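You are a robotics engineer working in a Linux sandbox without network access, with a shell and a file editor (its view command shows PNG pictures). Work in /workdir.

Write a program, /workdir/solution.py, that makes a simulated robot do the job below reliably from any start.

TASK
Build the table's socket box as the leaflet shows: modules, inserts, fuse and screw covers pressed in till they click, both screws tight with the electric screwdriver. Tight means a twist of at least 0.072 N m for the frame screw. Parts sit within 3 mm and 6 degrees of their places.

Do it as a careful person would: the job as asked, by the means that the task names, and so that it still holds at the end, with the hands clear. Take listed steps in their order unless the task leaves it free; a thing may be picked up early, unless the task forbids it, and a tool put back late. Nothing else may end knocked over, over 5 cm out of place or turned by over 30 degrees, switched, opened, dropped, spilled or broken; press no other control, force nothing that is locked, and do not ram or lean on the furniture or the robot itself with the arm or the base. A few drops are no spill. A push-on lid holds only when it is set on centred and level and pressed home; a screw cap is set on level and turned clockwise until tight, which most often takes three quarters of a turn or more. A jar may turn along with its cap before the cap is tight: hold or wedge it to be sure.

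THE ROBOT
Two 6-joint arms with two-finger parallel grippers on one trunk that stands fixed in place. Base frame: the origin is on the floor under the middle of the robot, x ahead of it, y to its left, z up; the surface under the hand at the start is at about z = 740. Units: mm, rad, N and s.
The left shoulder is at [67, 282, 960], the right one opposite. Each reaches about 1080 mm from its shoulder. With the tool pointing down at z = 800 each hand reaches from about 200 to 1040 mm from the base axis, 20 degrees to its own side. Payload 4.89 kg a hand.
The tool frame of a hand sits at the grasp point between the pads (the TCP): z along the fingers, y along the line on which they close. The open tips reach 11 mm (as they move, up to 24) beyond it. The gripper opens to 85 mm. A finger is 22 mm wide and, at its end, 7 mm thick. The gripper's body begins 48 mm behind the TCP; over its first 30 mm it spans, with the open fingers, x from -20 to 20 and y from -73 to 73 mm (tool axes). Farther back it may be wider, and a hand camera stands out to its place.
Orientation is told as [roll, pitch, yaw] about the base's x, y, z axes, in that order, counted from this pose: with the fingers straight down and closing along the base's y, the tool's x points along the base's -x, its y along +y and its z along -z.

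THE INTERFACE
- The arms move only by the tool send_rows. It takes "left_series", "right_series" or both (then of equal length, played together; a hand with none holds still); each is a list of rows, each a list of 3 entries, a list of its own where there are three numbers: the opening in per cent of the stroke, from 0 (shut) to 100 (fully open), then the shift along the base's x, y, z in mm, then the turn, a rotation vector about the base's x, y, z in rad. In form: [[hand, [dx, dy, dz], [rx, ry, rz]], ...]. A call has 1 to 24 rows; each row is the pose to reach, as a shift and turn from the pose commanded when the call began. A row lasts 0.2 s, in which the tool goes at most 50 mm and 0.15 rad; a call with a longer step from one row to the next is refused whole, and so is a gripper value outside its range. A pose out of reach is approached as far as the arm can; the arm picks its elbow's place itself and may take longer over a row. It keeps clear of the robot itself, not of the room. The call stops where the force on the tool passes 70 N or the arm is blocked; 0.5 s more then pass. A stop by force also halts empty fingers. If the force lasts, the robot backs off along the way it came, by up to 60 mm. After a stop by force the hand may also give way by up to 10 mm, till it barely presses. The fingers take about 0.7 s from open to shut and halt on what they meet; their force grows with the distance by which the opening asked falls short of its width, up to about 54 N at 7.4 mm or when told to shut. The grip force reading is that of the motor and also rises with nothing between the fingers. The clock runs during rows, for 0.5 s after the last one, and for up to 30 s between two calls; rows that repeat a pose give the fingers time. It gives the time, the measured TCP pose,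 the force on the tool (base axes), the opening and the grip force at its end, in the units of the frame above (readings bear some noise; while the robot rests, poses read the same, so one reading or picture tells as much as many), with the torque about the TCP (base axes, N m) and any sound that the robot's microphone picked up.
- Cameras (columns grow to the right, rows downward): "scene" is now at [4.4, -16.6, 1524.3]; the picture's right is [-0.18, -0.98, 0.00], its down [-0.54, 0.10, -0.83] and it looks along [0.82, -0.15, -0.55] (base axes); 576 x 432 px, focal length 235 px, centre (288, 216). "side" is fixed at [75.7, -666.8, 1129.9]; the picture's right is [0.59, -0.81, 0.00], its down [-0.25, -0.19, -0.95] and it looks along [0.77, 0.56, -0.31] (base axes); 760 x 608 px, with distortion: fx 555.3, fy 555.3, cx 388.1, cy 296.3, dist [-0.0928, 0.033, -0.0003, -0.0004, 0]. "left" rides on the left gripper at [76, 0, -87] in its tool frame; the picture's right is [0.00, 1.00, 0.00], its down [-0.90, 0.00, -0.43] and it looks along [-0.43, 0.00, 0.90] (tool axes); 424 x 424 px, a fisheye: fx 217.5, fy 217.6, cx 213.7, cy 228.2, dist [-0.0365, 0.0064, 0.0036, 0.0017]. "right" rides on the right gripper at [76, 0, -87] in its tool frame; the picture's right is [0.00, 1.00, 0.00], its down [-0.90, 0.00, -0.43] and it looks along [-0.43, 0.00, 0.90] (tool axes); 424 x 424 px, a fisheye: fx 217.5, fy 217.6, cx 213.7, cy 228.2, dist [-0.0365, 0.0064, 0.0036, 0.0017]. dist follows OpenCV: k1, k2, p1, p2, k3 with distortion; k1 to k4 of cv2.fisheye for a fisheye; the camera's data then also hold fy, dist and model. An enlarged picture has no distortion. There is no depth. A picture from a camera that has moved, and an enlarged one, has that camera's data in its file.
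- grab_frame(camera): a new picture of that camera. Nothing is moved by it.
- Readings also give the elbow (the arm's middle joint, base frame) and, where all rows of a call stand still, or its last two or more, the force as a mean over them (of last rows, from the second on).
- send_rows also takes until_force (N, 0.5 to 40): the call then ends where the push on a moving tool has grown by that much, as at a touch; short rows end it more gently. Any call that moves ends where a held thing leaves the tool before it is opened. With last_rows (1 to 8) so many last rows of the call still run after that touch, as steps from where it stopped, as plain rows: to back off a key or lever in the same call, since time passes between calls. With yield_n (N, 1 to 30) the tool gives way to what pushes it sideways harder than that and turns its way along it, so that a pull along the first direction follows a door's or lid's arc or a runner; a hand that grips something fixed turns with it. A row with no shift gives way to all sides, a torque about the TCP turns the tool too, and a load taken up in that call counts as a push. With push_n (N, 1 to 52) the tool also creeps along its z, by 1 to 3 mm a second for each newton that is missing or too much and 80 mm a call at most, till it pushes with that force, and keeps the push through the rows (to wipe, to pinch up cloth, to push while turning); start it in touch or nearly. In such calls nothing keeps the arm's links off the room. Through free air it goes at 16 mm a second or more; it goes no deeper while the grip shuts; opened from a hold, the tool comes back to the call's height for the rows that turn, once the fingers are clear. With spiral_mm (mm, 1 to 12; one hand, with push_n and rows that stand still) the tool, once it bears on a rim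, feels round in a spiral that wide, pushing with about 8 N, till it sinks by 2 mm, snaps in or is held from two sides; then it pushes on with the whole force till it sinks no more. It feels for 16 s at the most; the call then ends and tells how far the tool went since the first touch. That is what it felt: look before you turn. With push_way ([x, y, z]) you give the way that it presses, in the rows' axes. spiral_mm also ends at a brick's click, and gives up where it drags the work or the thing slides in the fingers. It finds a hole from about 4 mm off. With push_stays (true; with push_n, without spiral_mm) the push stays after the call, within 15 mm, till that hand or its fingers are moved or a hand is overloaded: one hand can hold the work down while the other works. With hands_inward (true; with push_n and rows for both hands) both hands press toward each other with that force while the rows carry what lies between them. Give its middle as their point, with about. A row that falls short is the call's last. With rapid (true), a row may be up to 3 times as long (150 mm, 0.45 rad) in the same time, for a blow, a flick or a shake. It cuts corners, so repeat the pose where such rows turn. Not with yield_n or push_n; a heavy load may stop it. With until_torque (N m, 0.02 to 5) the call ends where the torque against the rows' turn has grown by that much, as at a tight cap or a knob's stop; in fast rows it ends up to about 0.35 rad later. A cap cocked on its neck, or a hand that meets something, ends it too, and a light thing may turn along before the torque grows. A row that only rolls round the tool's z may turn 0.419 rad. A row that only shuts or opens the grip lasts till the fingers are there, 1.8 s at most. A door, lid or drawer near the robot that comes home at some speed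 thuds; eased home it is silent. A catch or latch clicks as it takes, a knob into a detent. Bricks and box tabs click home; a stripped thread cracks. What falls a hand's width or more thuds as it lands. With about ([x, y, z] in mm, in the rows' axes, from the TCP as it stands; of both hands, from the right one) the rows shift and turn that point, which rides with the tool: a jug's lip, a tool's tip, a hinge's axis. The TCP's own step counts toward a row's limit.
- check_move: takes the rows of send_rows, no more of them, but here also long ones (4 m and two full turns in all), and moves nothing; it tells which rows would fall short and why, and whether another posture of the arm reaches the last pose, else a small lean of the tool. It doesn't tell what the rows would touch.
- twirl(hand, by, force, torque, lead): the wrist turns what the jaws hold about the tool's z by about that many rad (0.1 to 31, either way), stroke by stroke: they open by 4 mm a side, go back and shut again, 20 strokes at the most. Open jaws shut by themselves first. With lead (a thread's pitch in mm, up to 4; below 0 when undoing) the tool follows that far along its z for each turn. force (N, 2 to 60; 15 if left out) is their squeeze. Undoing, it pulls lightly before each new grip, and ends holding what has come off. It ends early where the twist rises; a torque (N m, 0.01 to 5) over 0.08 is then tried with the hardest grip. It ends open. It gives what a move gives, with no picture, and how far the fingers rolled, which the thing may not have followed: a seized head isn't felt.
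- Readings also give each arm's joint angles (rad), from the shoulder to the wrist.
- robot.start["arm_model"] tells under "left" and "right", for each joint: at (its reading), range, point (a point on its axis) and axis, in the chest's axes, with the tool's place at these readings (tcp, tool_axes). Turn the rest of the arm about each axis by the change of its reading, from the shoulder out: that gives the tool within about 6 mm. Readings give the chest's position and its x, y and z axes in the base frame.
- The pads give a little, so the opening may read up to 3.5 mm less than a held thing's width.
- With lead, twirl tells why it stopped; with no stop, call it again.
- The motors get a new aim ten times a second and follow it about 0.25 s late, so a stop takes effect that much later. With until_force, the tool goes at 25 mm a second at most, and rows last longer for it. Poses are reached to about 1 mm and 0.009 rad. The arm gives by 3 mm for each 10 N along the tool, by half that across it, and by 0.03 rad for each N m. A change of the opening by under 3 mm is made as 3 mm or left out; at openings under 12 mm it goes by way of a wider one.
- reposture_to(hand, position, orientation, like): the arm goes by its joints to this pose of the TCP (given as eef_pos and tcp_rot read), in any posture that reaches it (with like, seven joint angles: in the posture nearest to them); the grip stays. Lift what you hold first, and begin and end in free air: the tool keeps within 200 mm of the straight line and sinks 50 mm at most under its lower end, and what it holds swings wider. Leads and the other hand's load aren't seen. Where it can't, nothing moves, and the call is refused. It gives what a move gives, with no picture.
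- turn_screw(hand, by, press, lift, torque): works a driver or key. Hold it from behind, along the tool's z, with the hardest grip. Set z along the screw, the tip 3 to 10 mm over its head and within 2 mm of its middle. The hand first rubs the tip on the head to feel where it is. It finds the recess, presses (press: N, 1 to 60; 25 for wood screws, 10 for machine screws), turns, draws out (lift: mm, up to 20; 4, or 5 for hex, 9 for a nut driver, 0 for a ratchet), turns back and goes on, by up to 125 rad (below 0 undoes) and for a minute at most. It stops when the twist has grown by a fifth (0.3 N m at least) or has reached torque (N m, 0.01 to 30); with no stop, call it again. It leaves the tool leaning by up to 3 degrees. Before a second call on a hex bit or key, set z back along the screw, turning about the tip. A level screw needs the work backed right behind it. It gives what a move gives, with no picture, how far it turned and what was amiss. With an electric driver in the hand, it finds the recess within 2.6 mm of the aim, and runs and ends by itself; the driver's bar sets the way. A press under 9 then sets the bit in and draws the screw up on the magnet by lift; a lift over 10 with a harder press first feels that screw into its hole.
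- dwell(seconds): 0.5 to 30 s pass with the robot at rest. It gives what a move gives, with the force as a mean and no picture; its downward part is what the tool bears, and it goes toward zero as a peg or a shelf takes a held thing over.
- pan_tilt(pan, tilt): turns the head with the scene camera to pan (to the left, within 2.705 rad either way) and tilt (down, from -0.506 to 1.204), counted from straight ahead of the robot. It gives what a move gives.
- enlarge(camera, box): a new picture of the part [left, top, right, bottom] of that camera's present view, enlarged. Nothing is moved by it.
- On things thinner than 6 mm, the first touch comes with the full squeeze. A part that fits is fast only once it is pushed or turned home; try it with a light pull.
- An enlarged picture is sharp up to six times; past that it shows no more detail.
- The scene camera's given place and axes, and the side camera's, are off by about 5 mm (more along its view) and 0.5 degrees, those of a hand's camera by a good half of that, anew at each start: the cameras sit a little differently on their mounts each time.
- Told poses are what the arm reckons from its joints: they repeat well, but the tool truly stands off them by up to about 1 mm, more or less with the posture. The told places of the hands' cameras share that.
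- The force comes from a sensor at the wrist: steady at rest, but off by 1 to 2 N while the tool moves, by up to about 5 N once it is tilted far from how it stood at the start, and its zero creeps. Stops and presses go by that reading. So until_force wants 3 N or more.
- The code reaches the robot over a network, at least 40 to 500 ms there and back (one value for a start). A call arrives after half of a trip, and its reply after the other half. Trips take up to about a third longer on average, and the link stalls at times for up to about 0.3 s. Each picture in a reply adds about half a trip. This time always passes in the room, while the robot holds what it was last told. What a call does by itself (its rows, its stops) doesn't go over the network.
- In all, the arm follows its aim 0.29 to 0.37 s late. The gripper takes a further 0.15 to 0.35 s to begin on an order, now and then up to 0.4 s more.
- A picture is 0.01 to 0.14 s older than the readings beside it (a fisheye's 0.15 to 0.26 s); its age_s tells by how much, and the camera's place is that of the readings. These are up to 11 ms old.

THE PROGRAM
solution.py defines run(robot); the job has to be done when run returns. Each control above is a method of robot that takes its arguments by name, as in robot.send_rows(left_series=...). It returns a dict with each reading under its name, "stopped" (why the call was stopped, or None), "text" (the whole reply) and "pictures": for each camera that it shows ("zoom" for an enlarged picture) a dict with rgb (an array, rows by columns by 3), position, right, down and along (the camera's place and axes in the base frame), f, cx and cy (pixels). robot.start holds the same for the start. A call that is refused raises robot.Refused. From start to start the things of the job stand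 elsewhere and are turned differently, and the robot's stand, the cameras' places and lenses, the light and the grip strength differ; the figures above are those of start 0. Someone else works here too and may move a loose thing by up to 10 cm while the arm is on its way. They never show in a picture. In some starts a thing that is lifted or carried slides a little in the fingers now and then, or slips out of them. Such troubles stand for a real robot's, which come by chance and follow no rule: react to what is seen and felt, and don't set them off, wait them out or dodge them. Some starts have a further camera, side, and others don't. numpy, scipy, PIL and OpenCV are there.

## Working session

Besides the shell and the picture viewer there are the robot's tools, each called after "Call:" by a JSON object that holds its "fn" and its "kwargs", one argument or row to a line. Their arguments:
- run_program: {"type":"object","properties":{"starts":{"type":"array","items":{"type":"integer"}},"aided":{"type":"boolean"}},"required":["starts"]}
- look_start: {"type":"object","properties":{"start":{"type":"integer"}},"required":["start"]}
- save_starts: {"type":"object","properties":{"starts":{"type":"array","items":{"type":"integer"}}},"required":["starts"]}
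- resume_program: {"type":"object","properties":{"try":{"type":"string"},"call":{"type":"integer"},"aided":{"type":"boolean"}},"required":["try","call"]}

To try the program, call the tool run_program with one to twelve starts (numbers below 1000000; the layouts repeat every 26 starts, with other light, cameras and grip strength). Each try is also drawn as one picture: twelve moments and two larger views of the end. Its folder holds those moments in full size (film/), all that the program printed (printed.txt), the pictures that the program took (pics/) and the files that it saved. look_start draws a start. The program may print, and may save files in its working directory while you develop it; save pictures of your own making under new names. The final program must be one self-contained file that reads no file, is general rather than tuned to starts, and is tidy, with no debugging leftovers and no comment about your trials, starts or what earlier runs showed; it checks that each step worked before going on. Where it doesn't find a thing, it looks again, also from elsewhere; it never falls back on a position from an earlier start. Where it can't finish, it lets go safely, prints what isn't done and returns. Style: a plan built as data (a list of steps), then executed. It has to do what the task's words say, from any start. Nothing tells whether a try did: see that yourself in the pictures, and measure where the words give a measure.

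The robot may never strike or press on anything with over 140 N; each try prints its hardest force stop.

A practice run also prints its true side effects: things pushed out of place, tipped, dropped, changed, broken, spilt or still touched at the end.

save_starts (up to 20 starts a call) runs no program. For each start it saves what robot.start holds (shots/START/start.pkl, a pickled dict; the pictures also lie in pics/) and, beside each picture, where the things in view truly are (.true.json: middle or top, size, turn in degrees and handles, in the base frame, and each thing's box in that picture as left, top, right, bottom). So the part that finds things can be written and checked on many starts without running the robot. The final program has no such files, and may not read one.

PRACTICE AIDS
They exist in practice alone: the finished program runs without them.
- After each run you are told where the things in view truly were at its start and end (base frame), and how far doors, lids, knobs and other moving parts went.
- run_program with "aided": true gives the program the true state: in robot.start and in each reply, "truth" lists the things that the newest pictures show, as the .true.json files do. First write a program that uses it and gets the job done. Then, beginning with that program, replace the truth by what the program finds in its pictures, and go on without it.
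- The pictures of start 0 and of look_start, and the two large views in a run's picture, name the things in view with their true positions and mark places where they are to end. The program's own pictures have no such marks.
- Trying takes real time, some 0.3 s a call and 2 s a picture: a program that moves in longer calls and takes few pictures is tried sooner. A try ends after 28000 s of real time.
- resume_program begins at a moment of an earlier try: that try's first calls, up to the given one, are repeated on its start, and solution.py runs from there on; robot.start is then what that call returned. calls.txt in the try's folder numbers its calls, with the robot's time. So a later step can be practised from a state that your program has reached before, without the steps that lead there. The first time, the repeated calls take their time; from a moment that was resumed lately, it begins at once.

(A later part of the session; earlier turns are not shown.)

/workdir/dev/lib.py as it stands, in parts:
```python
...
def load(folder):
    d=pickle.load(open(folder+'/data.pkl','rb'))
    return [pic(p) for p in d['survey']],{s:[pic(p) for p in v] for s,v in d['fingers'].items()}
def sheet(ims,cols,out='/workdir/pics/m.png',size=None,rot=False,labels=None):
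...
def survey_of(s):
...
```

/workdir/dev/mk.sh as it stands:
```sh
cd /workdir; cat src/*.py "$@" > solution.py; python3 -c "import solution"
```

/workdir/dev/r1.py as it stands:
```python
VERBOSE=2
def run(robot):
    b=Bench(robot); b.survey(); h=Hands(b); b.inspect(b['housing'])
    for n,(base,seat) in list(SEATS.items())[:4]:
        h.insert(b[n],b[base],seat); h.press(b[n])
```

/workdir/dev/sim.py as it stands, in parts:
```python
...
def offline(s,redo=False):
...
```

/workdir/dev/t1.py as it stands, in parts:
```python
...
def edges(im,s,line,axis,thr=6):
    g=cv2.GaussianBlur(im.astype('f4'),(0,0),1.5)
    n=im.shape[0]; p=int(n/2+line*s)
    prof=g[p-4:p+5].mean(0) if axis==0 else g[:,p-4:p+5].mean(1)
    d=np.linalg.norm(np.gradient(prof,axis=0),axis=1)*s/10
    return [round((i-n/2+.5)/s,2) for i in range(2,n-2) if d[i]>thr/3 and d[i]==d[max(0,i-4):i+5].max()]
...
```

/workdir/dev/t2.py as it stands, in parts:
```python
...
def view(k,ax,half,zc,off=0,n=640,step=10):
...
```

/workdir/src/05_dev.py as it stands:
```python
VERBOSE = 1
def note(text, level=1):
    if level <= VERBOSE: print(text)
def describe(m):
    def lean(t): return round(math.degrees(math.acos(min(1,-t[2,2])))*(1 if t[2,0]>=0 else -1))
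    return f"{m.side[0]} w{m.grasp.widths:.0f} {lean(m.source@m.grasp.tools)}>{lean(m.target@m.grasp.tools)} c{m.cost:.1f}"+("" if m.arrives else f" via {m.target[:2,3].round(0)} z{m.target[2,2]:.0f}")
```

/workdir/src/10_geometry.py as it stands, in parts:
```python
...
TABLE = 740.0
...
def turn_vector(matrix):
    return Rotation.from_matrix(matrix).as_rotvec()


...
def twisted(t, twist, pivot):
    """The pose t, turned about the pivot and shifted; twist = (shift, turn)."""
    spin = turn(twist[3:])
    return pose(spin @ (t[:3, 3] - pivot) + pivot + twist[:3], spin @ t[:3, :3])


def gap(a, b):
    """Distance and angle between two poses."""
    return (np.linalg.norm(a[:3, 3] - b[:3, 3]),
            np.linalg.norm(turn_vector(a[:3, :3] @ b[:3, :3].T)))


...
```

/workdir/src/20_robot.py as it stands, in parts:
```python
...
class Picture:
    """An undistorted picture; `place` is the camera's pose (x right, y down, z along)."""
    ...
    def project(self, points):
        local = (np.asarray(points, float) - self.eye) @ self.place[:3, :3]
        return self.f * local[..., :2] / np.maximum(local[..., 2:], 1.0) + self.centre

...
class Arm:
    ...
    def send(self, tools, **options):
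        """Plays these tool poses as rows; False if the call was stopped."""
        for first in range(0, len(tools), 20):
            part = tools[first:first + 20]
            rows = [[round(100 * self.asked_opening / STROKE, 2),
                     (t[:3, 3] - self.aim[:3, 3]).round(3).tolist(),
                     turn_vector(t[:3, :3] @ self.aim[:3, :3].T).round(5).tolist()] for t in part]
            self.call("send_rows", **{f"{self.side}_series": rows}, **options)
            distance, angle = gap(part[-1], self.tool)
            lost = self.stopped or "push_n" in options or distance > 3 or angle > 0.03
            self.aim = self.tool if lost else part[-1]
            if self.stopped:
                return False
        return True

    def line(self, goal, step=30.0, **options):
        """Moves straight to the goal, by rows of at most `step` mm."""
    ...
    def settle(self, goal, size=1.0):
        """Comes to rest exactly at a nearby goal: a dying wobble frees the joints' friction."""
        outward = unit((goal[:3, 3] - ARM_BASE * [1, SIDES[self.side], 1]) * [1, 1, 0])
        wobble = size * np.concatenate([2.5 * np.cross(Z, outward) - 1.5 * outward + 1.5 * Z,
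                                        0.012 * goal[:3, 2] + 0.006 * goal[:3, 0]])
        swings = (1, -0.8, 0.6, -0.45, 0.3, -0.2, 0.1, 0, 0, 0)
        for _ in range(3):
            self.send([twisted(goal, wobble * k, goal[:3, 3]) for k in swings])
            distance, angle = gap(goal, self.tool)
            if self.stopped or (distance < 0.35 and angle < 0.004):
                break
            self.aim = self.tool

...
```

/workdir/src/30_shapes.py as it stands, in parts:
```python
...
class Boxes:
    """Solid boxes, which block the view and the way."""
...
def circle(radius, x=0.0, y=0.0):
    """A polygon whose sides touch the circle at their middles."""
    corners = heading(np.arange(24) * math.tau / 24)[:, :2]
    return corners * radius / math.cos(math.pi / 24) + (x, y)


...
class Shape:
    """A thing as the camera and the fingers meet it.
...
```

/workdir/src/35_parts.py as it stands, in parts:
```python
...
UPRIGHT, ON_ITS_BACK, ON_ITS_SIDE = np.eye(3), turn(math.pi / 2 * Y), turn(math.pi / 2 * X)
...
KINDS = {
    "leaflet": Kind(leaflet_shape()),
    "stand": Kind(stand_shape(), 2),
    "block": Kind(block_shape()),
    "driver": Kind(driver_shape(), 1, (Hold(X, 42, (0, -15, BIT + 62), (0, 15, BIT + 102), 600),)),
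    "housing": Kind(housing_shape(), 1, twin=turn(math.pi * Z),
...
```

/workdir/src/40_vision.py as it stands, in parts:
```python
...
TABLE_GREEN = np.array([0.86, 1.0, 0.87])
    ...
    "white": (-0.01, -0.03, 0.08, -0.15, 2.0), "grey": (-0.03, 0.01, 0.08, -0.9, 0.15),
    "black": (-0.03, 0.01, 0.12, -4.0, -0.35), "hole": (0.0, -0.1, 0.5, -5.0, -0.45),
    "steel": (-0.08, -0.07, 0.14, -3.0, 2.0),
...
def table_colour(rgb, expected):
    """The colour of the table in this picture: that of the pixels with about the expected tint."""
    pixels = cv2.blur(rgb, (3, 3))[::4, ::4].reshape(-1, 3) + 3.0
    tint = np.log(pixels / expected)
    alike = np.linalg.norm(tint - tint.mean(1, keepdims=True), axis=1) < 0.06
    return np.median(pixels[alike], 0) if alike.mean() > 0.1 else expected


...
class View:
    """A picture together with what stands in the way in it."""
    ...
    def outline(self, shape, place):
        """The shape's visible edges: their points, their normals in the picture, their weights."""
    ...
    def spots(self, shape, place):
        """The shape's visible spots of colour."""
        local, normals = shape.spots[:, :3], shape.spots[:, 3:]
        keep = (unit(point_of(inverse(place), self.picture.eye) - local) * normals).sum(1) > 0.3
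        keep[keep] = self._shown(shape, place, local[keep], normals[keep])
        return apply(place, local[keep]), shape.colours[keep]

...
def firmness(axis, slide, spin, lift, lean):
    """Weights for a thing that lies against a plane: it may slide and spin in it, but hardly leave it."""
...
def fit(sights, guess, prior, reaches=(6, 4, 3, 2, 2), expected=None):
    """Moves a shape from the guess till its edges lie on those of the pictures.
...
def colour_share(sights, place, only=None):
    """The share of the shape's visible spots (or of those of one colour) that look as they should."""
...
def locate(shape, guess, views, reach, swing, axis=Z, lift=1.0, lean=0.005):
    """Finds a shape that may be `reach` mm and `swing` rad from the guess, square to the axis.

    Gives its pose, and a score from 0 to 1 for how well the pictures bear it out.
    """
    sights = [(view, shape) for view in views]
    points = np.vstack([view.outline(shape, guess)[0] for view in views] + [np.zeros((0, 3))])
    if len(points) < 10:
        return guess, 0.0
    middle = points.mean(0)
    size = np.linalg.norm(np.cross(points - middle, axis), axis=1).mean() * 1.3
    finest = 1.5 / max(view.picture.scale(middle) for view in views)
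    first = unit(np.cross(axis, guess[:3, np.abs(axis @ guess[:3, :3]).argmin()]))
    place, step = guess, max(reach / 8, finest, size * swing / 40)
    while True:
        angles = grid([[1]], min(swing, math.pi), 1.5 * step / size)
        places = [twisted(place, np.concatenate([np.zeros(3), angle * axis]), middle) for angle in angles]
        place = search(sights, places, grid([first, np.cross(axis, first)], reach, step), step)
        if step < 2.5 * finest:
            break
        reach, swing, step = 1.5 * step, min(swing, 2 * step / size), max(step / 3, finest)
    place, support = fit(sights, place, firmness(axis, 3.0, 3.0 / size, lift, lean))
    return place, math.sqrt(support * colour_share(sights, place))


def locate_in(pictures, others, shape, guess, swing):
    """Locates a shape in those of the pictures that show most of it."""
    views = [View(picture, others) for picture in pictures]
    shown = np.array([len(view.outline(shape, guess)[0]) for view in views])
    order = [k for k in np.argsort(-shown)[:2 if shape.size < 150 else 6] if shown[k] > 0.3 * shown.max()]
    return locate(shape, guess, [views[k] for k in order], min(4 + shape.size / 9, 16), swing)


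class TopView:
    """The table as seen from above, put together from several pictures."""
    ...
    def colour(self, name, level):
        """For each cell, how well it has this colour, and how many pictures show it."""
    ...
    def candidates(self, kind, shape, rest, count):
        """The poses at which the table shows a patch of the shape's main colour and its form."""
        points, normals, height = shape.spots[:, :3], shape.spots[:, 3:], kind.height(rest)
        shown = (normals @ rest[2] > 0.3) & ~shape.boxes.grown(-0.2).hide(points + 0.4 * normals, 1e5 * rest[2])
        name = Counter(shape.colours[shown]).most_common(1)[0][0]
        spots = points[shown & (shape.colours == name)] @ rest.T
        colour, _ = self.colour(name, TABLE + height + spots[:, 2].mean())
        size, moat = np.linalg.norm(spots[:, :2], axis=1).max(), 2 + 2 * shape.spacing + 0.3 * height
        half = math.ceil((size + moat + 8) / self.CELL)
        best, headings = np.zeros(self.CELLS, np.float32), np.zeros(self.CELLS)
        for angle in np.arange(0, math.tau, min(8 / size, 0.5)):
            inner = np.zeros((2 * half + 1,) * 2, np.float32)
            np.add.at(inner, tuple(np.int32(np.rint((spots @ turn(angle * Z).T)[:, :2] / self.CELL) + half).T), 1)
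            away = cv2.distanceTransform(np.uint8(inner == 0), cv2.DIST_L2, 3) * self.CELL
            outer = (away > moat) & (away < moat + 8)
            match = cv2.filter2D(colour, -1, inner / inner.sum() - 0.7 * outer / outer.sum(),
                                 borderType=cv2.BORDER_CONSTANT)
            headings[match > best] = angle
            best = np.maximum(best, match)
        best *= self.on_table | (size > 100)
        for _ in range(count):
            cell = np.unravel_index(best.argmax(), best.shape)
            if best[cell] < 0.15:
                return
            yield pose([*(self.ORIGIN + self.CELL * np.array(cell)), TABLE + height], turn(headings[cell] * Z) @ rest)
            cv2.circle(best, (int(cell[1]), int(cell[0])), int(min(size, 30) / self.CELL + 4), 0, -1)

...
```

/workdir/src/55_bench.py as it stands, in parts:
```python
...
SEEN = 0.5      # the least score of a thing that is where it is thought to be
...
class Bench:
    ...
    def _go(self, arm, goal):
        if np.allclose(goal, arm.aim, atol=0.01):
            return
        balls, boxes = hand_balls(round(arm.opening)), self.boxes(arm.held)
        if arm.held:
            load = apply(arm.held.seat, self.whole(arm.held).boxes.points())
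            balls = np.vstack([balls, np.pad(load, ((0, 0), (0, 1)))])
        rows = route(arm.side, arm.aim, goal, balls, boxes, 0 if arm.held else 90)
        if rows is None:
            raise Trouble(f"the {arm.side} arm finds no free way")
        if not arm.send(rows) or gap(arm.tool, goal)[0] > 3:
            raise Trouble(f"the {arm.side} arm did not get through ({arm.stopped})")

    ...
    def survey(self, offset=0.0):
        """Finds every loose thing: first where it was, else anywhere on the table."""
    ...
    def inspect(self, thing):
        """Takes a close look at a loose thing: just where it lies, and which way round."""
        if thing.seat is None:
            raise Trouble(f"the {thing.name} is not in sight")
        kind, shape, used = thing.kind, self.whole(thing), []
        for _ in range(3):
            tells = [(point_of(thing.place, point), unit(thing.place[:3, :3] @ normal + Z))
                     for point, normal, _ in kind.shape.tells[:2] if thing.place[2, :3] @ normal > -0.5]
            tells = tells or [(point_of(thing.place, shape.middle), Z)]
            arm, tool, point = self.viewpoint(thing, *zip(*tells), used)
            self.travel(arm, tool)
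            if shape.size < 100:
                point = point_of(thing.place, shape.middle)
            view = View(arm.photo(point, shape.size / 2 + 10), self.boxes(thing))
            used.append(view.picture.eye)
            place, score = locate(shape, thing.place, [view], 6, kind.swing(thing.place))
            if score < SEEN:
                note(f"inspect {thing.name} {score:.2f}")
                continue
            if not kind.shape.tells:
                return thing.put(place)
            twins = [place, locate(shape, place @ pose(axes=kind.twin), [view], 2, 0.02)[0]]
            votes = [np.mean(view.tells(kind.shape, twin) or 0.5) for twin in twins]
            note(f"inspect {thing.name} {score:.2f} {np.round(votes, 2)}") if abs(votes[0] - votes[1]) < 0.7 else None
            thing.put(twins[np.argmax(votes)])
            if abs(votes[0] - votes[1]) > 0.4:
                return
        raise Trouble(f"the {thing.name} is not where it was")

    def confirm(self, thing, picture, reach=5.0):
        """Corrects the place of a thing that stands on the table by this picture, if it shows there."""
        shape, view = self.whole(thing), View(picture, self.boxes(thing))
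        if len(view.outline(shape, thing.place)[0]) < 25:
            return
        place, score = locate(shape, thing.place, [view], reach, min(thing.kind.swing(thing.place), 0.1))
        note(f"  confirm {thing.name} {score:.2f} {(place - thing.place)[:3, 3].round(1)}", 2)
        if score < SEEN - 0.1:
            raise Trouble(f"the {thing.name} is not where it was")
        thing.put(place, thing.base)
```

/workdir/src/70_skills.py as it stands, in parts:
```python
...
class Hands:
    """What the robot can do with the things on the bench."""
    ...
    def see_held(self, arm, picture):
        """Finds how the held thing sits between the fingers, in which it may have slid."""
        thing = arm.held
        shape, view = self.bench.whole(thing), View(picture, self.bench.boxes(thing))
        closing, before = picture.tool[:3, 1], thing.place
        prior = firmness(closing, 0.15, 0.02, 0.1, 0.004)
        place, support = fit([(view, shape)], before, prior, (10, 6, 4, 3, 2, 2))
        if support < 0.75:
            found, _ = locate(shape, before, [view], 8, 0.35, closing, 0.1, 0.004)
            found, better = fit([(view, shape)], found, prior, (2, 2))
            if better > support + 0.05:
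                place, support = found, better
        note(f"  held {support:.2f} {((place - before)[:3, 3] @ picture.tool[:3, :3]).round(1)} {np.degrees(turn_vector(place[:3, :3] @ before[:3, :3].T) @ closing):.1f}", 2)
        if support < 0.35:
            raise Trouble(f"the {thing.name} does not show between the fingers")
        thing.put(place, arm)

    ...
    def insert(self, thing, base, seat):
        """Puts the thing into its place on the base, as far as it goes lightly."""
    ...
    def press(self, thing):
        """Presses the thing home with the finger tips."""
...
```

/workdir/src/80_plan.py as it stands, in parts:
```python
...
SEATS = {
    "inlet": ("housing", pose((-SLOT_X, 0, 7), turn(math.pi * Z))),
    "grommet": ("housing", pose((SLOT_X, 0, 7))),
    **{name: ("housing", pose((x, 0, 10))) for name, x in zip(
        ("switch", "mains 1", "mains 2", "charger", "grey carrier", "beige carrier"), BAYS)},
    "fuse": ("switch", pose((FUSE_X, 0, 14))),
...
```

Call:
{"fn": "run_program", "kwargs": {
  "starts": [6],
  "aided": true
}}

```text
start 6: the program crashed; ended at 81 s after 39 calls; force stops 0; side effects: none; picture: runs/015_start6/film.png
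truly, at the start (base frame, mm): socket box housing middle [796.0, 59.0, 760.0], turned -94.0 degrees; power inlet middle [922.0, -59.0, 753.0], turned 177.0 degrees; cable grommet middle [709.0, -197.0, 753.0], turned -30.0 degrees; trim frame middle [710.0, 50.0, 745.0], turned -90.0 degrees; switch module middle [854.0, 348.0, 763.0], turned -163.0 degrees; mains module middle [669.0, 453.0, 762.0], turned 22.0 degrees; mains module middle [919.0, 504.0, 762.0], turned -17.0 degrees; charger module middle [888.0, 236.0, 762.0], turned 167.0 degrees; grey jack carrier middle [756.0, 309.0, 762.0], turned 27.0 degrees; beige jack carrier middle [751.0, 417.0, 762.0], turned -163.0 degrees; blue network insert middle [657.0, -360.0, 747.0], turned 164.0 degrees; yellow network insert middle [653.0, 29.0, 747.0], turned 171.0 degrees; purple video insert middle [746.0, -362.0, 747.0], turned 128.0 degrees; green audio insert middle [909.0, -5.0, 747.0], turned -148.0 degrees; fuse carrier middle [729.0, -267.0, 746.0], turned 6.0 degrees; frame screw middle [655.0, -110.0, 744.0], turned -58.0 degrees
truly, at the end (base frame, mm): socket box housing middle [796.0, 59.0, 760.0], turned -94.0 degrees; power inlet middle [922.0, -59.0, 753.0], turned 177.0 degrees; cable grommet middle [709.0, -197.0, 753.0], turned -30.0 degrees; trim frame middle [710.0, 50.0, 745.0], turned -90.0 degrees; switch module middle [854.0, 348.0, 763.0], turned -163.0 degrees; mains module middle [669.0, 453.0, 762.0], turned 22.0 degrees; mains module middle [919.0, 504.0, 762.0], turned -17.0 degrees; charger module middle [888.0, 236.0, 762.0], turned 167.0 degrees; grey jack carrier middle [756.0, 309.0, 762.0], turned 27.0 degrees; beige jack carrier middle [751.0, 417.0, 762.0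], turned -163.0 degrees; blue network insert middle [657.0, -360.0, 747.0], turned 164.0 degrees; yellow network insert middle [653.0, 29.0, 747.0], turned 171.0 degrees; purple video insert middle [746.0, -362.0, 747.0], turned 128.0 degrees; green audio insert middle [909.0, -5.0, 747.0], turned -148.0 degrees; fuse carrier middle [729.0, -267.0, 746.0], turned 6.0 degrees; frame screw middle [655.0, -110.0, 744.0], turned -58.0 degrees
inlet: l w30 30>30 c1.2
  confirm inlet 0.28 [-0.6  2.5 -0. ]
Traceback (most recent call last):
  File "solution.py", line 1741, in run
    h.insert(b[n],b[base],seat); h.press(b[n])
    ~~~~~~~~^^^^^^^^^^^^^^^^^^^
  File "solution.py", line 1660, in insert
    arm, target = self.fetch(thing, goal)
                  ~~~~~~~~~~^^^^^^^^^^^^^
  File "solution.py", line 1627, in fetch
    self.take(thing, move)
    ~~~~~~~~~^^^^^^^^^^^^^
  File "solution.py", line 1561, in take
    bench.confirm(thing, arm.photo(middle, shape.size / 2 + 8))
    ~~~~~~~~~~~~~^^^^^^^^^^^^^^^^^^^^^^^^^^^^^^^^^^^^^^^^^^^^^^
  File "solution.py", line 1374, in confirm
    raise Trouble(f"the {thing.name} is not where it was")
<run_path>.Trouble: the inlet is not where it was
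```

```bash
cd /workdir && cat >> src/05_dev.py <<'EOF'
SHOTS = []
def shot(label, view, shape, guess, place):
    import pickle
    p = view.picture
    im = cv2.resize((255 * (p.rgb / 255.) ** 0.75).astype('u1'), None, fx=1.5, fy=1.5, interpolation=cv2.INTER_CUBIC)
    pts, ac, w = view.outline(shape, place)
    for q, ww in zip(p.project(pts), w):
        cv2.circle(im, tuple(np.round(((q + .5) * 1.5 - .5) * 8).astype(int)), 7, (255, 255, 0) if ww > 0.5 else (0, 255, 255), -1, cv2.LINE_AA, 3)
    im = np.ascontiguousarray(im[::-1, ::-1]); n = len(SHOTS); SHOTS.append(label)
    cv2.putText(im, f'{n} {label}', (4, 22), 0, 0.75, (0, 255, 255), 2)
    cv2.imwrite(f'd{n:03d}.jpg', im[:, :, ::-1], [cv2.IMWRITE_JPEG_QUALITY, 85])
    pickle.dump(dict(label=label, picture=dict(rgb=p.rgb, place=p.place, f=p.f, centre=p.centre, tool=p.tool, opening=p.opening, table=p.table),
                     blockers=(view.blockers.poses, view.blockers.halves), edges=shape.edges.astype('f4'), spots=shape.spots.astype('f4'), colours=shape.colours,
                     boxes=(shape.boxes.poses, shape.boxes.halves), guess=guess, place=place), open(f'd{n:03d}.pkl', 'wb'))
    return n
EOF
python3 - <<'EOF'
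p='/workdir/src/55_bench.py'; s=open(p).read()
s=s.replace('''            if score < SEEN:
                note(f"inspect {thing.name} {score:.2f}")
''','''            note(f"  #{shot(f'inspect {thing.name} {score:.2f}', view, shape, thing.place, place)} inspect {thing.name} {score:.2f} {(place - thing.place)[:3, 3].round(1)}", 1 + (score > 0.6))
            if score < SEEN:
''')
s=s.replace('''note(f"  confirm {thing.name} {score:.2f} {(place - thing.place)[:3, 3].round(1)}", 2)''','''note(f"  #{shot(f'confirm {thing.name} {score:.2f}', view, shape, thing.place, place)} confirm {thing.name} {score:.2f} {(place - thing.place)[:3, 3].round(1)}", 1 + (score > 0.6))''')
open(p,'w').write(s)
p='/workdir/src/70_skills.py'; s=open(p).read()
s=s.replace('''note(f"  held {support:.2f}''','''note(f"  #{shot(f'held {thing.name} {support:.2f}', view, shape, before, place)} held {support:.2f}''')
open(p,'w').write(s)
EOF
cat > dev/d.py <<'EOF'
import sys,glob,cv2,numpy as np,os
run=sorted(glob.glob('/workdir/runs/*'),key=os.path.getmtime)[-1] if sys.argv[1]=='-' else glob.glob(f'/workdir/runs/{sys.argv[1]}*')[-1]
fs=sorted(glob.glob(run+'/d*.jpg')); ids=[]
for a in sys.argv[2].split(','):
    ids+=list(range(int(a.split(':')[0]),int(a.split(':')[1])+1)) if ':' in a else [int(a)]
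ims=[cv2.imread(fs[i]) for i in ids if i<len(fs)]; size=int(sys.argv[3]) if len(sys.argv)>3 else 400; cols=min(len(ims),1600//size)
M=np.zeros(((len(ims)+cols-1)//cols*size,cols*size,3),'u1')
for k,im in enumerate(ims): M[k//cols*size:(k//cols+1)*size,k%cols*size:(k%cols+1)*size]=cv2.resize(im,(size,size),interpolation=cv2.INTER_AREA)
cv2.imwrite('/workdir/pics/m.png',M)
EOF
cat >> dev/lib.py <<'EOF'
def replay(run,n):
    d=pickle.load(open(glob.glob(f'/workdir/runs/{run}*')[-1]+f'/d{n:03d}.pkl','rb'))
    v=View(Picture(**d['picture'])); v.blockers=Boxes(*d['blockers']); s=Shape(1); s.edges,s.spots,s.colours,s.boxes=d['edges'].astype(float),d['spots'].astype(float),d['colours'],Boxes(*d['boxes'])
    return v,s,d['guess'],d['place'],d['label']
EOF
ls runs/015_start6/pics | tail -4; python3 - <<'EOF'
import cv2,glob,numpy as np
f=sorted(glob.glob('/workdir/runs/015_start6/pics/*.png'))[-3:]
cv2.imwrite('/workdir/pics/m.png',np.hstack([cv2.imread(x)[::-1,::-1] for x in f]))
EOF
```

```text
040_zoom.json
040_zoom.png
048_zoom.json
048_zoom.png
```

View /workdir/pics/m.png

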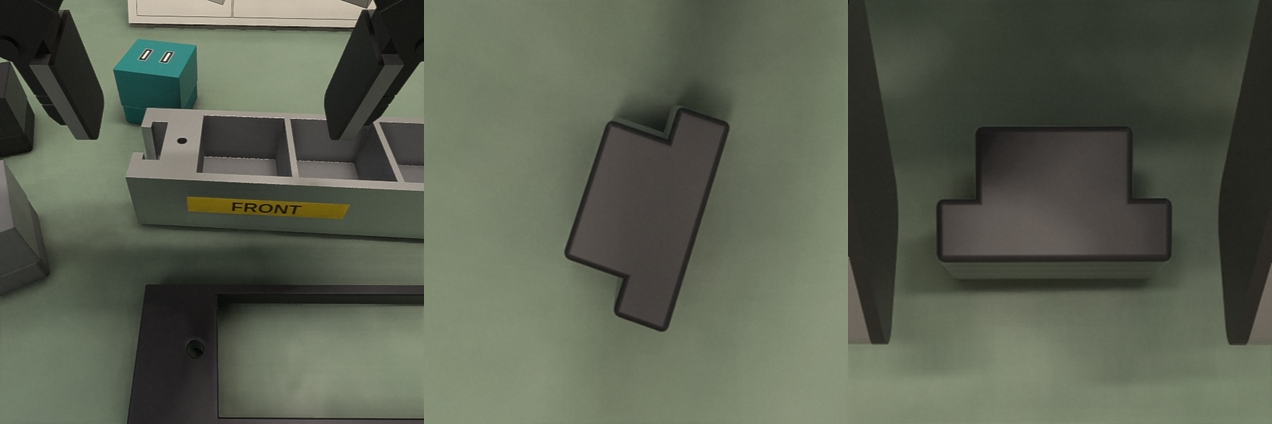

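```bash
cd /workdir && python3 - <<'EOF'
p='/workdir/src/40_vision.py'; s=open(p).read()
s=s.replace('"black": (-0.03, 0.01, 0.12, -4.0, -0.35)','"black": (0.0, 0.01, 0.13, -4.0, 0.1)')
open(p,'w').write(s)
EOF
cat > dev/t17.py <<'EOF'
__name__='x'
exec(open('/workdir/dev/sim.py').read())
im=cv2.imread('runs/015_start6/pics/048_zoom.png')[:,:,::-1].astype(float); tb=table_colour(im.astype('u1'),np.array([120,140,112.]))
for x,y in ((220,190),(270,270),(130,190),(220,155)): e=(im[y-3:y+3,x-3:x+3].mean((0,1))+3)*TABLE_GREEN/tb; print(np.log(e[::2]/e[1]),np.log(e.mean()))
b=offline(1); S=survey_of(1); k=KINDS['inlet']
b['inlet'].seat=None
T=TopView(S,b.boxes())
for g in T.candidates(k,k.shape,UPRIGHT,5):
    P,sc=locate_in(S,b.boxes(),k.shape,g,math.pi); print(g[:3,3],P[:3,3],sc)
c,cov=T.colour('black',TABLE+26)
sheet([np.dstack([c,T.on_table*0.5,cov/6]).clip(0,1).__mul__(255).astype('u1')],1,rot=True,size=1200)
EOF
python3 dev/t17.py
```

```text
[ 0.01 -0.  ] 0.28386185065997915
[0.   0.01] -0.4305050497354813
[0.01 0.  ] -0.03929287184131292
[-0.13 -0.15] -0.06628519559746335
[ 758. -202.  753.] [ 758.4  -201.92  753.37] 0.8959161417935338
[1156.  746.  753.] [1152.77  755.6   753.41] 0.39936581335464444
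[1074.  744.  753.] [1076.85  753.51  752.76] 0.46251632693738975
[1096.  746.  753.] [1090.66  755.79  753.26] 0.6932111360972941
[1120.  746.  753.] [1113.25  755.78  753.19] 0.4820626047283162
```

View /workdir/pics/m.png

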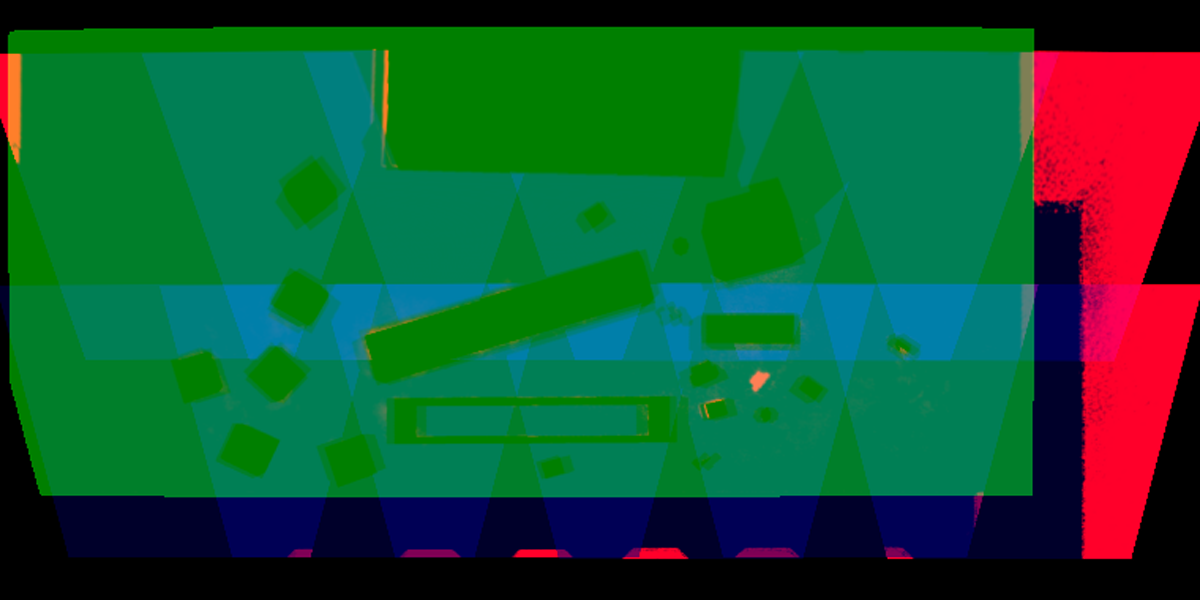

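```bash
cd /workdir && python3 - <<'EOF'
p='/workdir/src/40_vision.py'; s=open(p).read()
s=s.replace('"black": (0.0, 0.01, 0.13, -4.0, 0.1)','"black": (0.0, 0.01, 0.13, -4.0, 0.0)')
s=s.replace("best *= self.on_table | (size > 100)","best *= cv2.erode(self.on_table, np.ones((5, 25)), borderValue=0) | (size > 100)")
s=s.replace("    return place, math.sqrt(support * colour_share(sights, place))","""    glare = 0.4 if finest < 0.5 else 0.0        # from close by, glare may wash out a thing's colour
    return place, math.sqrt(support * max(colour_share(sights, place), glare))""")
open(p,'w').write(s)
EOF
sh dev/mk.sh dev/r1.py
```

```text
(no output)
```

Call:
{"fn": "run_program", "kwargs": {
  "starts": [6],
  "aided": true
}}

```text
start 6: the program crashed; ended at 128 s after 58 calls; force stops 0; side effects: tbox inlet is still touched; picture: runs/016_start6/film.png
truly, at the start (base frame, mm): socket box housing middle [796.0, 59.0, 760.0], turned -94.0 degrees; power inlet middle [922.0, -59.0, 753.0], turned 177.0 degrees; cable grommet middle [709.0, -197.0, 753.0], turned -30.0 degrees; trim frame middle [710.0, 50.0, 745.0], turned -90.0 degrees; switch module middle [854.0, 348.0, 763.0], turned -163.0 degrees; mains module middle [669.0, 453.0, 762.0], turned 22.0 degrees; mains module middle [919.0, 504.0, 762.0], turned -17.0 degrees; charger module middle [888.0, 236.0, 762.0], turned 167.0 degrees; grey jack carrier middle [756.0, 309.0, 762.0], turned 27.0 degrees; beige jack carrier middle [751.0, 417.0, 762.0], turned -163.0 degrees; blue network insert middle [657.0, -360.0, 747.0], turned 164.0 degrees; yellow network insert middle [653.0, 29.0, 747.0], turned 171.0 degrees; purple video insert middle [746.0, -362.0, 747.0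], turned 128.0 degrees; green audio insert middle [909.0, -5.0, 747.0], turned -148.0 degrees; fuse carrier middle [729.0, -267.0, 746.0], turned 6.0 degrees; frame screw middle [655.0, -110.0, 744.0], turned -58.0 degrees
truly, at the end (base frame, mm): socket box housing middle [796.0, 59.0, 760.0], turned -94.0 degrees; power inlet middle [808.0, 234.0, 801.0], turned 87.0 degrees; cable grommet middle [709.0, -197.0, 753.0], turned -30.0 degrees; trim frame middle [710.0, 50.0, 745.0], turned -90.0 degrees; switch module middle [854.0, 348.0, 763.0], turned -163.0 degrees; mains module middle [669.0, 453.0, 762.0], turned 22.0 degrees; mains module middle [919.0, 504.0, 762.0], turned -17.0 degrees; charger module middle [888.0, 236.0, 762.0], turned 167.0 degrees; grey jack carrier middle [756.0, 309.0, 762.0], turned 27.0 degrees; beige jack carrier middle [751.0, 417.0, 762.0], turned -163.0 degrees; blue network insert middle [657.0, -360.0, 747.0], turned 164.0 degrees; yellow network insert middle [653.0, 29.0, 747.0], turned 171.0 degrees; purple video insert middle [746.0, -362.0, 747.0], turned 128.0 degrees; green audio insert middle [909.0, -5.0, 747.0], turned -148.0 degrees; fuse carrier middle [729.0, -267.0, 746.0], turned 6.0 degrees; frame screw middle [655.0, -110.0, 744.0], turned -58.0 degrees
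  #0 inspect housing 0.93 [-0.3  0.2 -0.5]
  #1 inspect inlet 0.98 [ 3.   0.9 -0.9]
inlet: l w30 30>30 c1.2
  #2 confirm inlet 0.72 [-0.7  2.3  0.2]
  take: touched False short -0.5 floor 12.1 force [ 1.  0. -1.]
  take: width 30.0 force [ 2.  1. -2.] seat [ 0.2  0.1 -0.4]
  #3 held 0.93 [ 0.1  0.  -0.1] 6.1
  #4 confirm housing 0.95 [ 2.1 -0.   1.3]
  line up [ 0.17 -0.49  1.43] 0.104
  #5 held 0.71 [ 0.7 -0.1  0.6] 6.8
  #6 confirm housing 0.97 [ 0.4 -0.  -0.2]
  line up [-1.45  0.5  -0.11] 0.114
  #7 held 0.71 [-1.4  0.  -1.6] -13.3
  #8 confirm housing 0.97 [-0.3  0.2 -0.3]
  line up [-2.14 -2.13 -1.3 ] 0.229
Traceback (most recent call last):
  File "solution.py", line 1757, in run
    h.insert(b[n],b[base],seat); h.press(b[n])
    ~~~~~~~~^^^^^^^^^^^^^^^^^^^
  File "solution.py", line 1678, in insert
    self.line_up(arm, base, shifted(turned, (kind.sink + HOVER) * Z))
    ~~~~~~~~~~~~^^^^^^^^^^^^^^^^^^^^^^^^^^^^^^^^^^^^^^^^^^^^^^^^^^^^^
  File "solution.py", line 1670, in line_up
    arm.settle(tool)
    ~~~~~~~~~~^^^^^^
  File "solution.py", line 295, in settle
    self.send([twisted(goal, wobble * k, goal[:3, 3]) for k in swings])
    ~~~~~~~~~^^^^^^^^^^^^^^^^^^^^^^^^^^^^^^^^^^^^^^^^^^^^^^^^^^^^^^^^^^
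  File "solution.py", line 259, in send
    self.call("send_rows", **{f"{self.side}_series": rows}, **options)
    ~~~~~~~~~^^^^^^^^^^^^^^^^^^^^^^^^^^^^^^^^^^^^^^^^^^^^^^^^^^^^^^^^^
  File "solution.py", line 250, in call
    self._read(getattr(self.robot, control)(**arguments))
               ~~~~~~~~~~~~~~~~~~~~~~~~~~~~^^^^^^^^^^^^^
Refused: row 1 steps farther than a row can; nothing moved
```

```bash
cd /workdir && python3 dev/d.py - 2,3,4,5,7,8 530
```

```text
(no output)
```

View /workdir/pics/m.png

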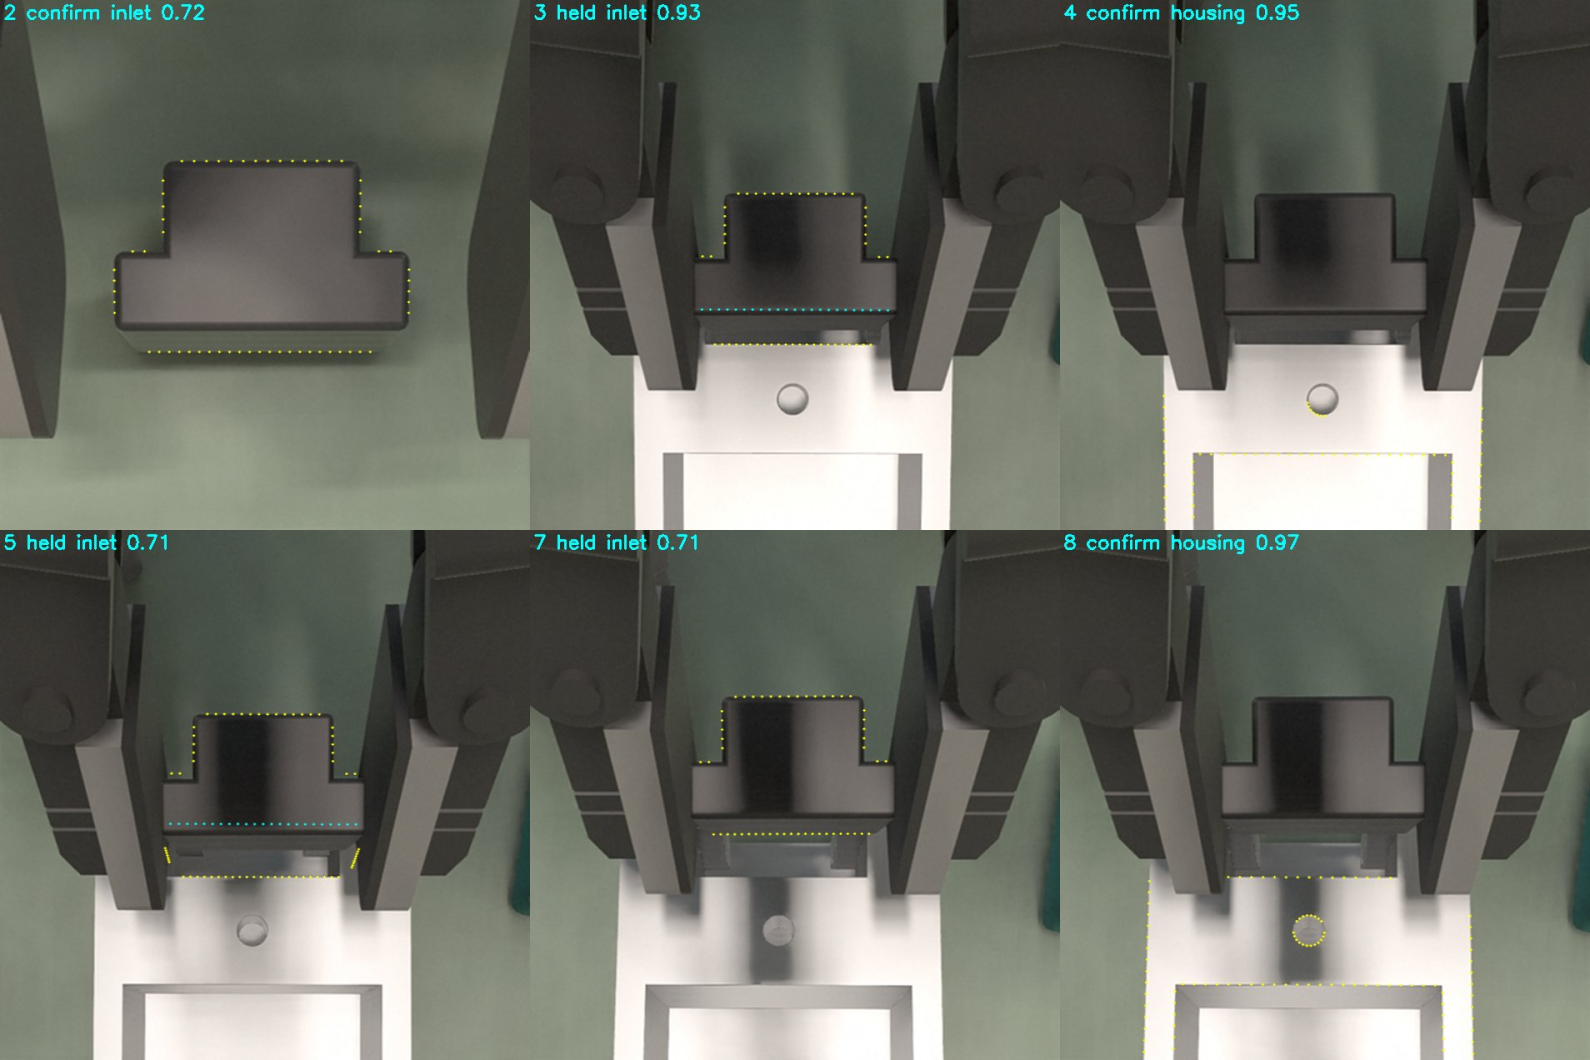

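```bash
cd /workdir && python3 - <<'EOF'
p='/workdir/src/70_skills.py'; s=open(p).read()
s=s.replace('''        prior = firmness(closing, 0.15, 0.02, 0.1, 0.004)
        place, support = fit([(view, shape)], before, prior, (10, 6, 4, 3, 2, 2))
        if support < 0.75:
            found, _ = locate(shape, before, [view], 8, 0.35, closing, 0.1, 0.004)
            found, better = fit([(view, shape)], found, prior, (2, 2))
            if better > support + 0.05:''','''        prior = firmness(closing, 0.1, 0.001, 0.1, 0.001)
        place, support = fit([(view, shape)], before, prior, (6, 4, 3, 2, 2))
        if support < 0.65:
            found, _ = locate(shape, before, [view], 8, 0.35, closing, 0.1, 0.001)
            found, better = fit([(view, shape)], found, prior, (2, 2))
            if better > support + 0.15:''')
open(p,'w').write(s)
p='/workdir/src/20_robot.py'; s=open(p).read()
s=s.replace('''        for _ in range(3):
            self.send([twisted(goal, wobble''','''        if gap(goal, self.aim)[0] > 3 or gap(goal, self.aim)[1] > 0.03:
            self.line(goal, 8)
        for _ in range(3):
            self.send([twisted(goal, wobble''')
open(p,'w').write(s)
EOF
cat > dev/r1.py <<'EOF'
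VERBOSE=2
def run(robot):
    b=Bench(robot); b.survey(); h=Hands(b); b.inspect(b['housing'])
    try:
        for n,(base,seat) in list(SEATS.items())[:4]:
            h.insert(b[n],b[base],seat); h.press(b[n])
    except Trouble as e: print('TROUBLE',e)
EOF
sh dev/mk.sh dev/r1.py
```

```text
(no output)
```

Call:
{"fn": "run_program", "kwargs": {
  "starts": [6],
  "aided": true
}}

```text
start 6: the program ran to its end; ended at 176 s after 77 calls; force stops 0; side effects: none; picture: runs/017_start6/film.png
truly, at the start (base frame, mm): socket box housing middle [796.0, 59.0, 760.0], turned -94.0 degrees; power inlet middle [922.0, -59.0, 753.0], turned 177.0 degrees; cable grommet middle [709.0, -197.0, 753.0], turned -30.0 degrees; trim frame middle [710.0, 50.0, 745.0], turned -90.0 degrees; switch module middle [854.0, 348.0, 763.0], turned -163.0 degrees; mains module middle [669.0, 453.0, 762.0], turned 22.0 degrees; mains module middle [919.0, 504.0, 762.0], turned -17.0 degrees; charger module middle [888.0, 236.0, 762.0], turned 167.0 degrees; grey jack carrier middle [756.0, 309.0, 762.0], turned 27.0 degrees; beige jack carrier middle [751.0, 417.0, 762.0], turned -163.0 degrees; blue network insert middle [657.0, -360.0, 747.0], turned 164.0 degrees; yellow network insert middle [653.0, 29.0, 747.0], turned 171.0 degrees; purple video insert middle [746.0, -362.0, 747.0], turned 128.0 degrees; green audio insert middle [909.0, -5.0, 747.0], turned -148.0 degrees; fuse carrier middle [729.0, -267.0, 746.0], turned 6.0 degrees; frame screw middle [655.0, -110.0, 744.0], turned -58.0 degrees
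truly, at the end (base frame, mm): socket box housing middle [796.0, 59.0, 760.0], turned -93.0 degrees; power inlet middle [806.0, 232.0, 767.0], turned 86.0 degrees; cable grommet middle [709.0, -197.0, 753.0], turned -30.0 degrees; trim frame middle [710.0, 50.0, 745.0], turned -90.0 degrees; switch module middle [854.0, 348.0, 763.0], turned -163.0 degrees; mains module middle [669.0, 453.0, 762.0], turned 22.0 degrees; mains module middle [919.0, 504.0, 762.0], turned -17.0 degrees; charger module middle [888.0, 236.0, 762.0], turned 167.0 degrees; grey jack carrier middle [756.0, 309.0, 762.0], turned 27.0 degrees; beige jack carrier middle [751.0, 417.0, 762.0], turned -163.0 degrees; blue network insert middle [657.0, -360.0, 747.0], turned 164.0 degrees; yellow network insert middle [653.0, 29.0, 747.0], turned 171.0 degrees; purple video insert middle [746.0, -362.0, 747.0], turned 128.0 degrees; green audio insert middle [909.0, -5.0, 747.0], turned -148.0 degrees; fuse carrier middle [729.0, -267.0, 746.0], turned 6.0 degrees; frame screw middle [655.0, -110.0, 744.0], turned -58.0 degrees
  #0 inspect housing 0.92 [-0.3  0.4  0.1]
  #1 inspect inlet 0.98 [ 3.   0.6 -2.1]
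inlet: l w30 30>30 c1.2
  #2 confirm inlet 0.72 [-0.5  2.6  0.7]
  take: touched False short 0.1 floor 12.5 force [ 2.  0. -1.]
  take: width 30.0 force [ 1.  0. -1.] seat [-0.6  0.6 -0.2]
  #3 held 0.96 [-0.1 -0.1 -0.1] 5.0
  #4 confirm housing 0.96 [2.8 0.  0.8]
  line up [0.94 0.06 1.28] 0.089
  #5 held 0.63 [-0.1 -0.   0. ] -0.0
  #6 confirm housing 0.99 [-0.2  0.1 -0.7]
  line up [-1.82 -0.99  0.46] 0.007
  #7 held 0.73 [-0. -0.  0.] -0.0
  #8 confirm housing 0.99 [ 0.1 -0.2 -0. ]
  line up [-1.08 -0.26  0.31] 0.006
  #9 held 0.67 [-0. -0.  0.] -0.0
  #10 confirm housing 0.99 [-0.1  0.1 -0.3]
  line up [-2.3  -0.15  0.11] 0.006
  in: touched True sunk -0.1 of 10.9 force [ 1. -0.  0.] []
  spiral: sunk 12.8 moved [ -2.   -0.3 -12.9] stopped in row 5 (left hand): it sank and bears again, or is held from two sides; the commanded pose is now the measured one []
  press left lean 0: first -0.7, at 25 N -0.9 [-7.  2. 25.] []
  press left lean 0: first -0.7, at 50 N -1.1 [-14.   4.  51.] []
TROUBLE the left arm did not get through (None)
```

```bash
cd /workdir && ls runs/017_start6 | grep -v '^d0' ; sed -n 52,80p runs/017_start6/calls.txt | cut -c1-260
```

```text
calls.txt
film
film.png
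pics
printed.txt
solution.py
52 115.9 s send_rows
53 118.6 s send_rows
54 118.7 s enlarge
55 121.9 s send_rows
56 124.7 s send_rows
57 127.4 s send_rows
58 127.5 s enlarge
59 130.5 s send_rows
60 133.3 s send_rows
61 136.0 s send_rows
62 136.1 s enlarge
63 139.1 s send_rows
64 141.9 s send_rows
65 144.6 s send_rows
66 146.5 s send_rows
67 154.9 s send_rows
68 156.2 s send_rows
69 157.5 s send_rows
70 159.1 s send_rows
71 161.2 s send_rows
72 165.9 s send_rows
73 167.7 s send_rows
74 169.4 s send_rows
75 171.2 s send_rows
76 172.5 s send_rows
77 176.4 s send_rows
```

```bash
cd /workdir && cat >> src/05_dev.py <<'EOF'
def note(text, level=1):
    open('trace.txt', 'a').write(text + '\n')
    if level <= VERBOSE: print(text)
def trace(arm, goal, rows, options):
    note(f"      {arm.side[0]} n{len(rows)} d{np.round(rows[-1][1], 1)} at {arm.tool[:3, 3].round(1)} err {(arm.tool - goal)[:3, 3].round(2)} {(1000 * turn_vector(arm.tool[:3, :3] @ goal[:3, :3].T)).round(0)} F{arm.force.round(0)} w{arm.opening} {options or ''} {arm.stopped or ''} {[l for l in arm.text.splitlines() if l.startswith('heard')] or ''}", 9)
EOF
python3 - <<'EOF'
p='/workdir/src/20_robot.py'; s=open(p).read()
s=s.replace("            distance, angle = gap(part[-1], self.tool)\n","            trace(self, part[-1], rows, options)\n            distance, angle = gap(part[-1], self.tool)\n")
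open(p,'w').write(s)
p='/workdir/src/55_bench.py'; s=open(p).read()
s=s.replace("        if not arm.send(rows) or gap(arm.tool, goal)[0] > 3:","        if not (arm.send(rows) and (arm.aim is goal or arm.line(goal))) or gap(arm.tool, goal)[0] > 4:")
open(p,'w').write(s)
EOF
sh dev/mk.sh dev/r1.py
```

```text
(no output)
```

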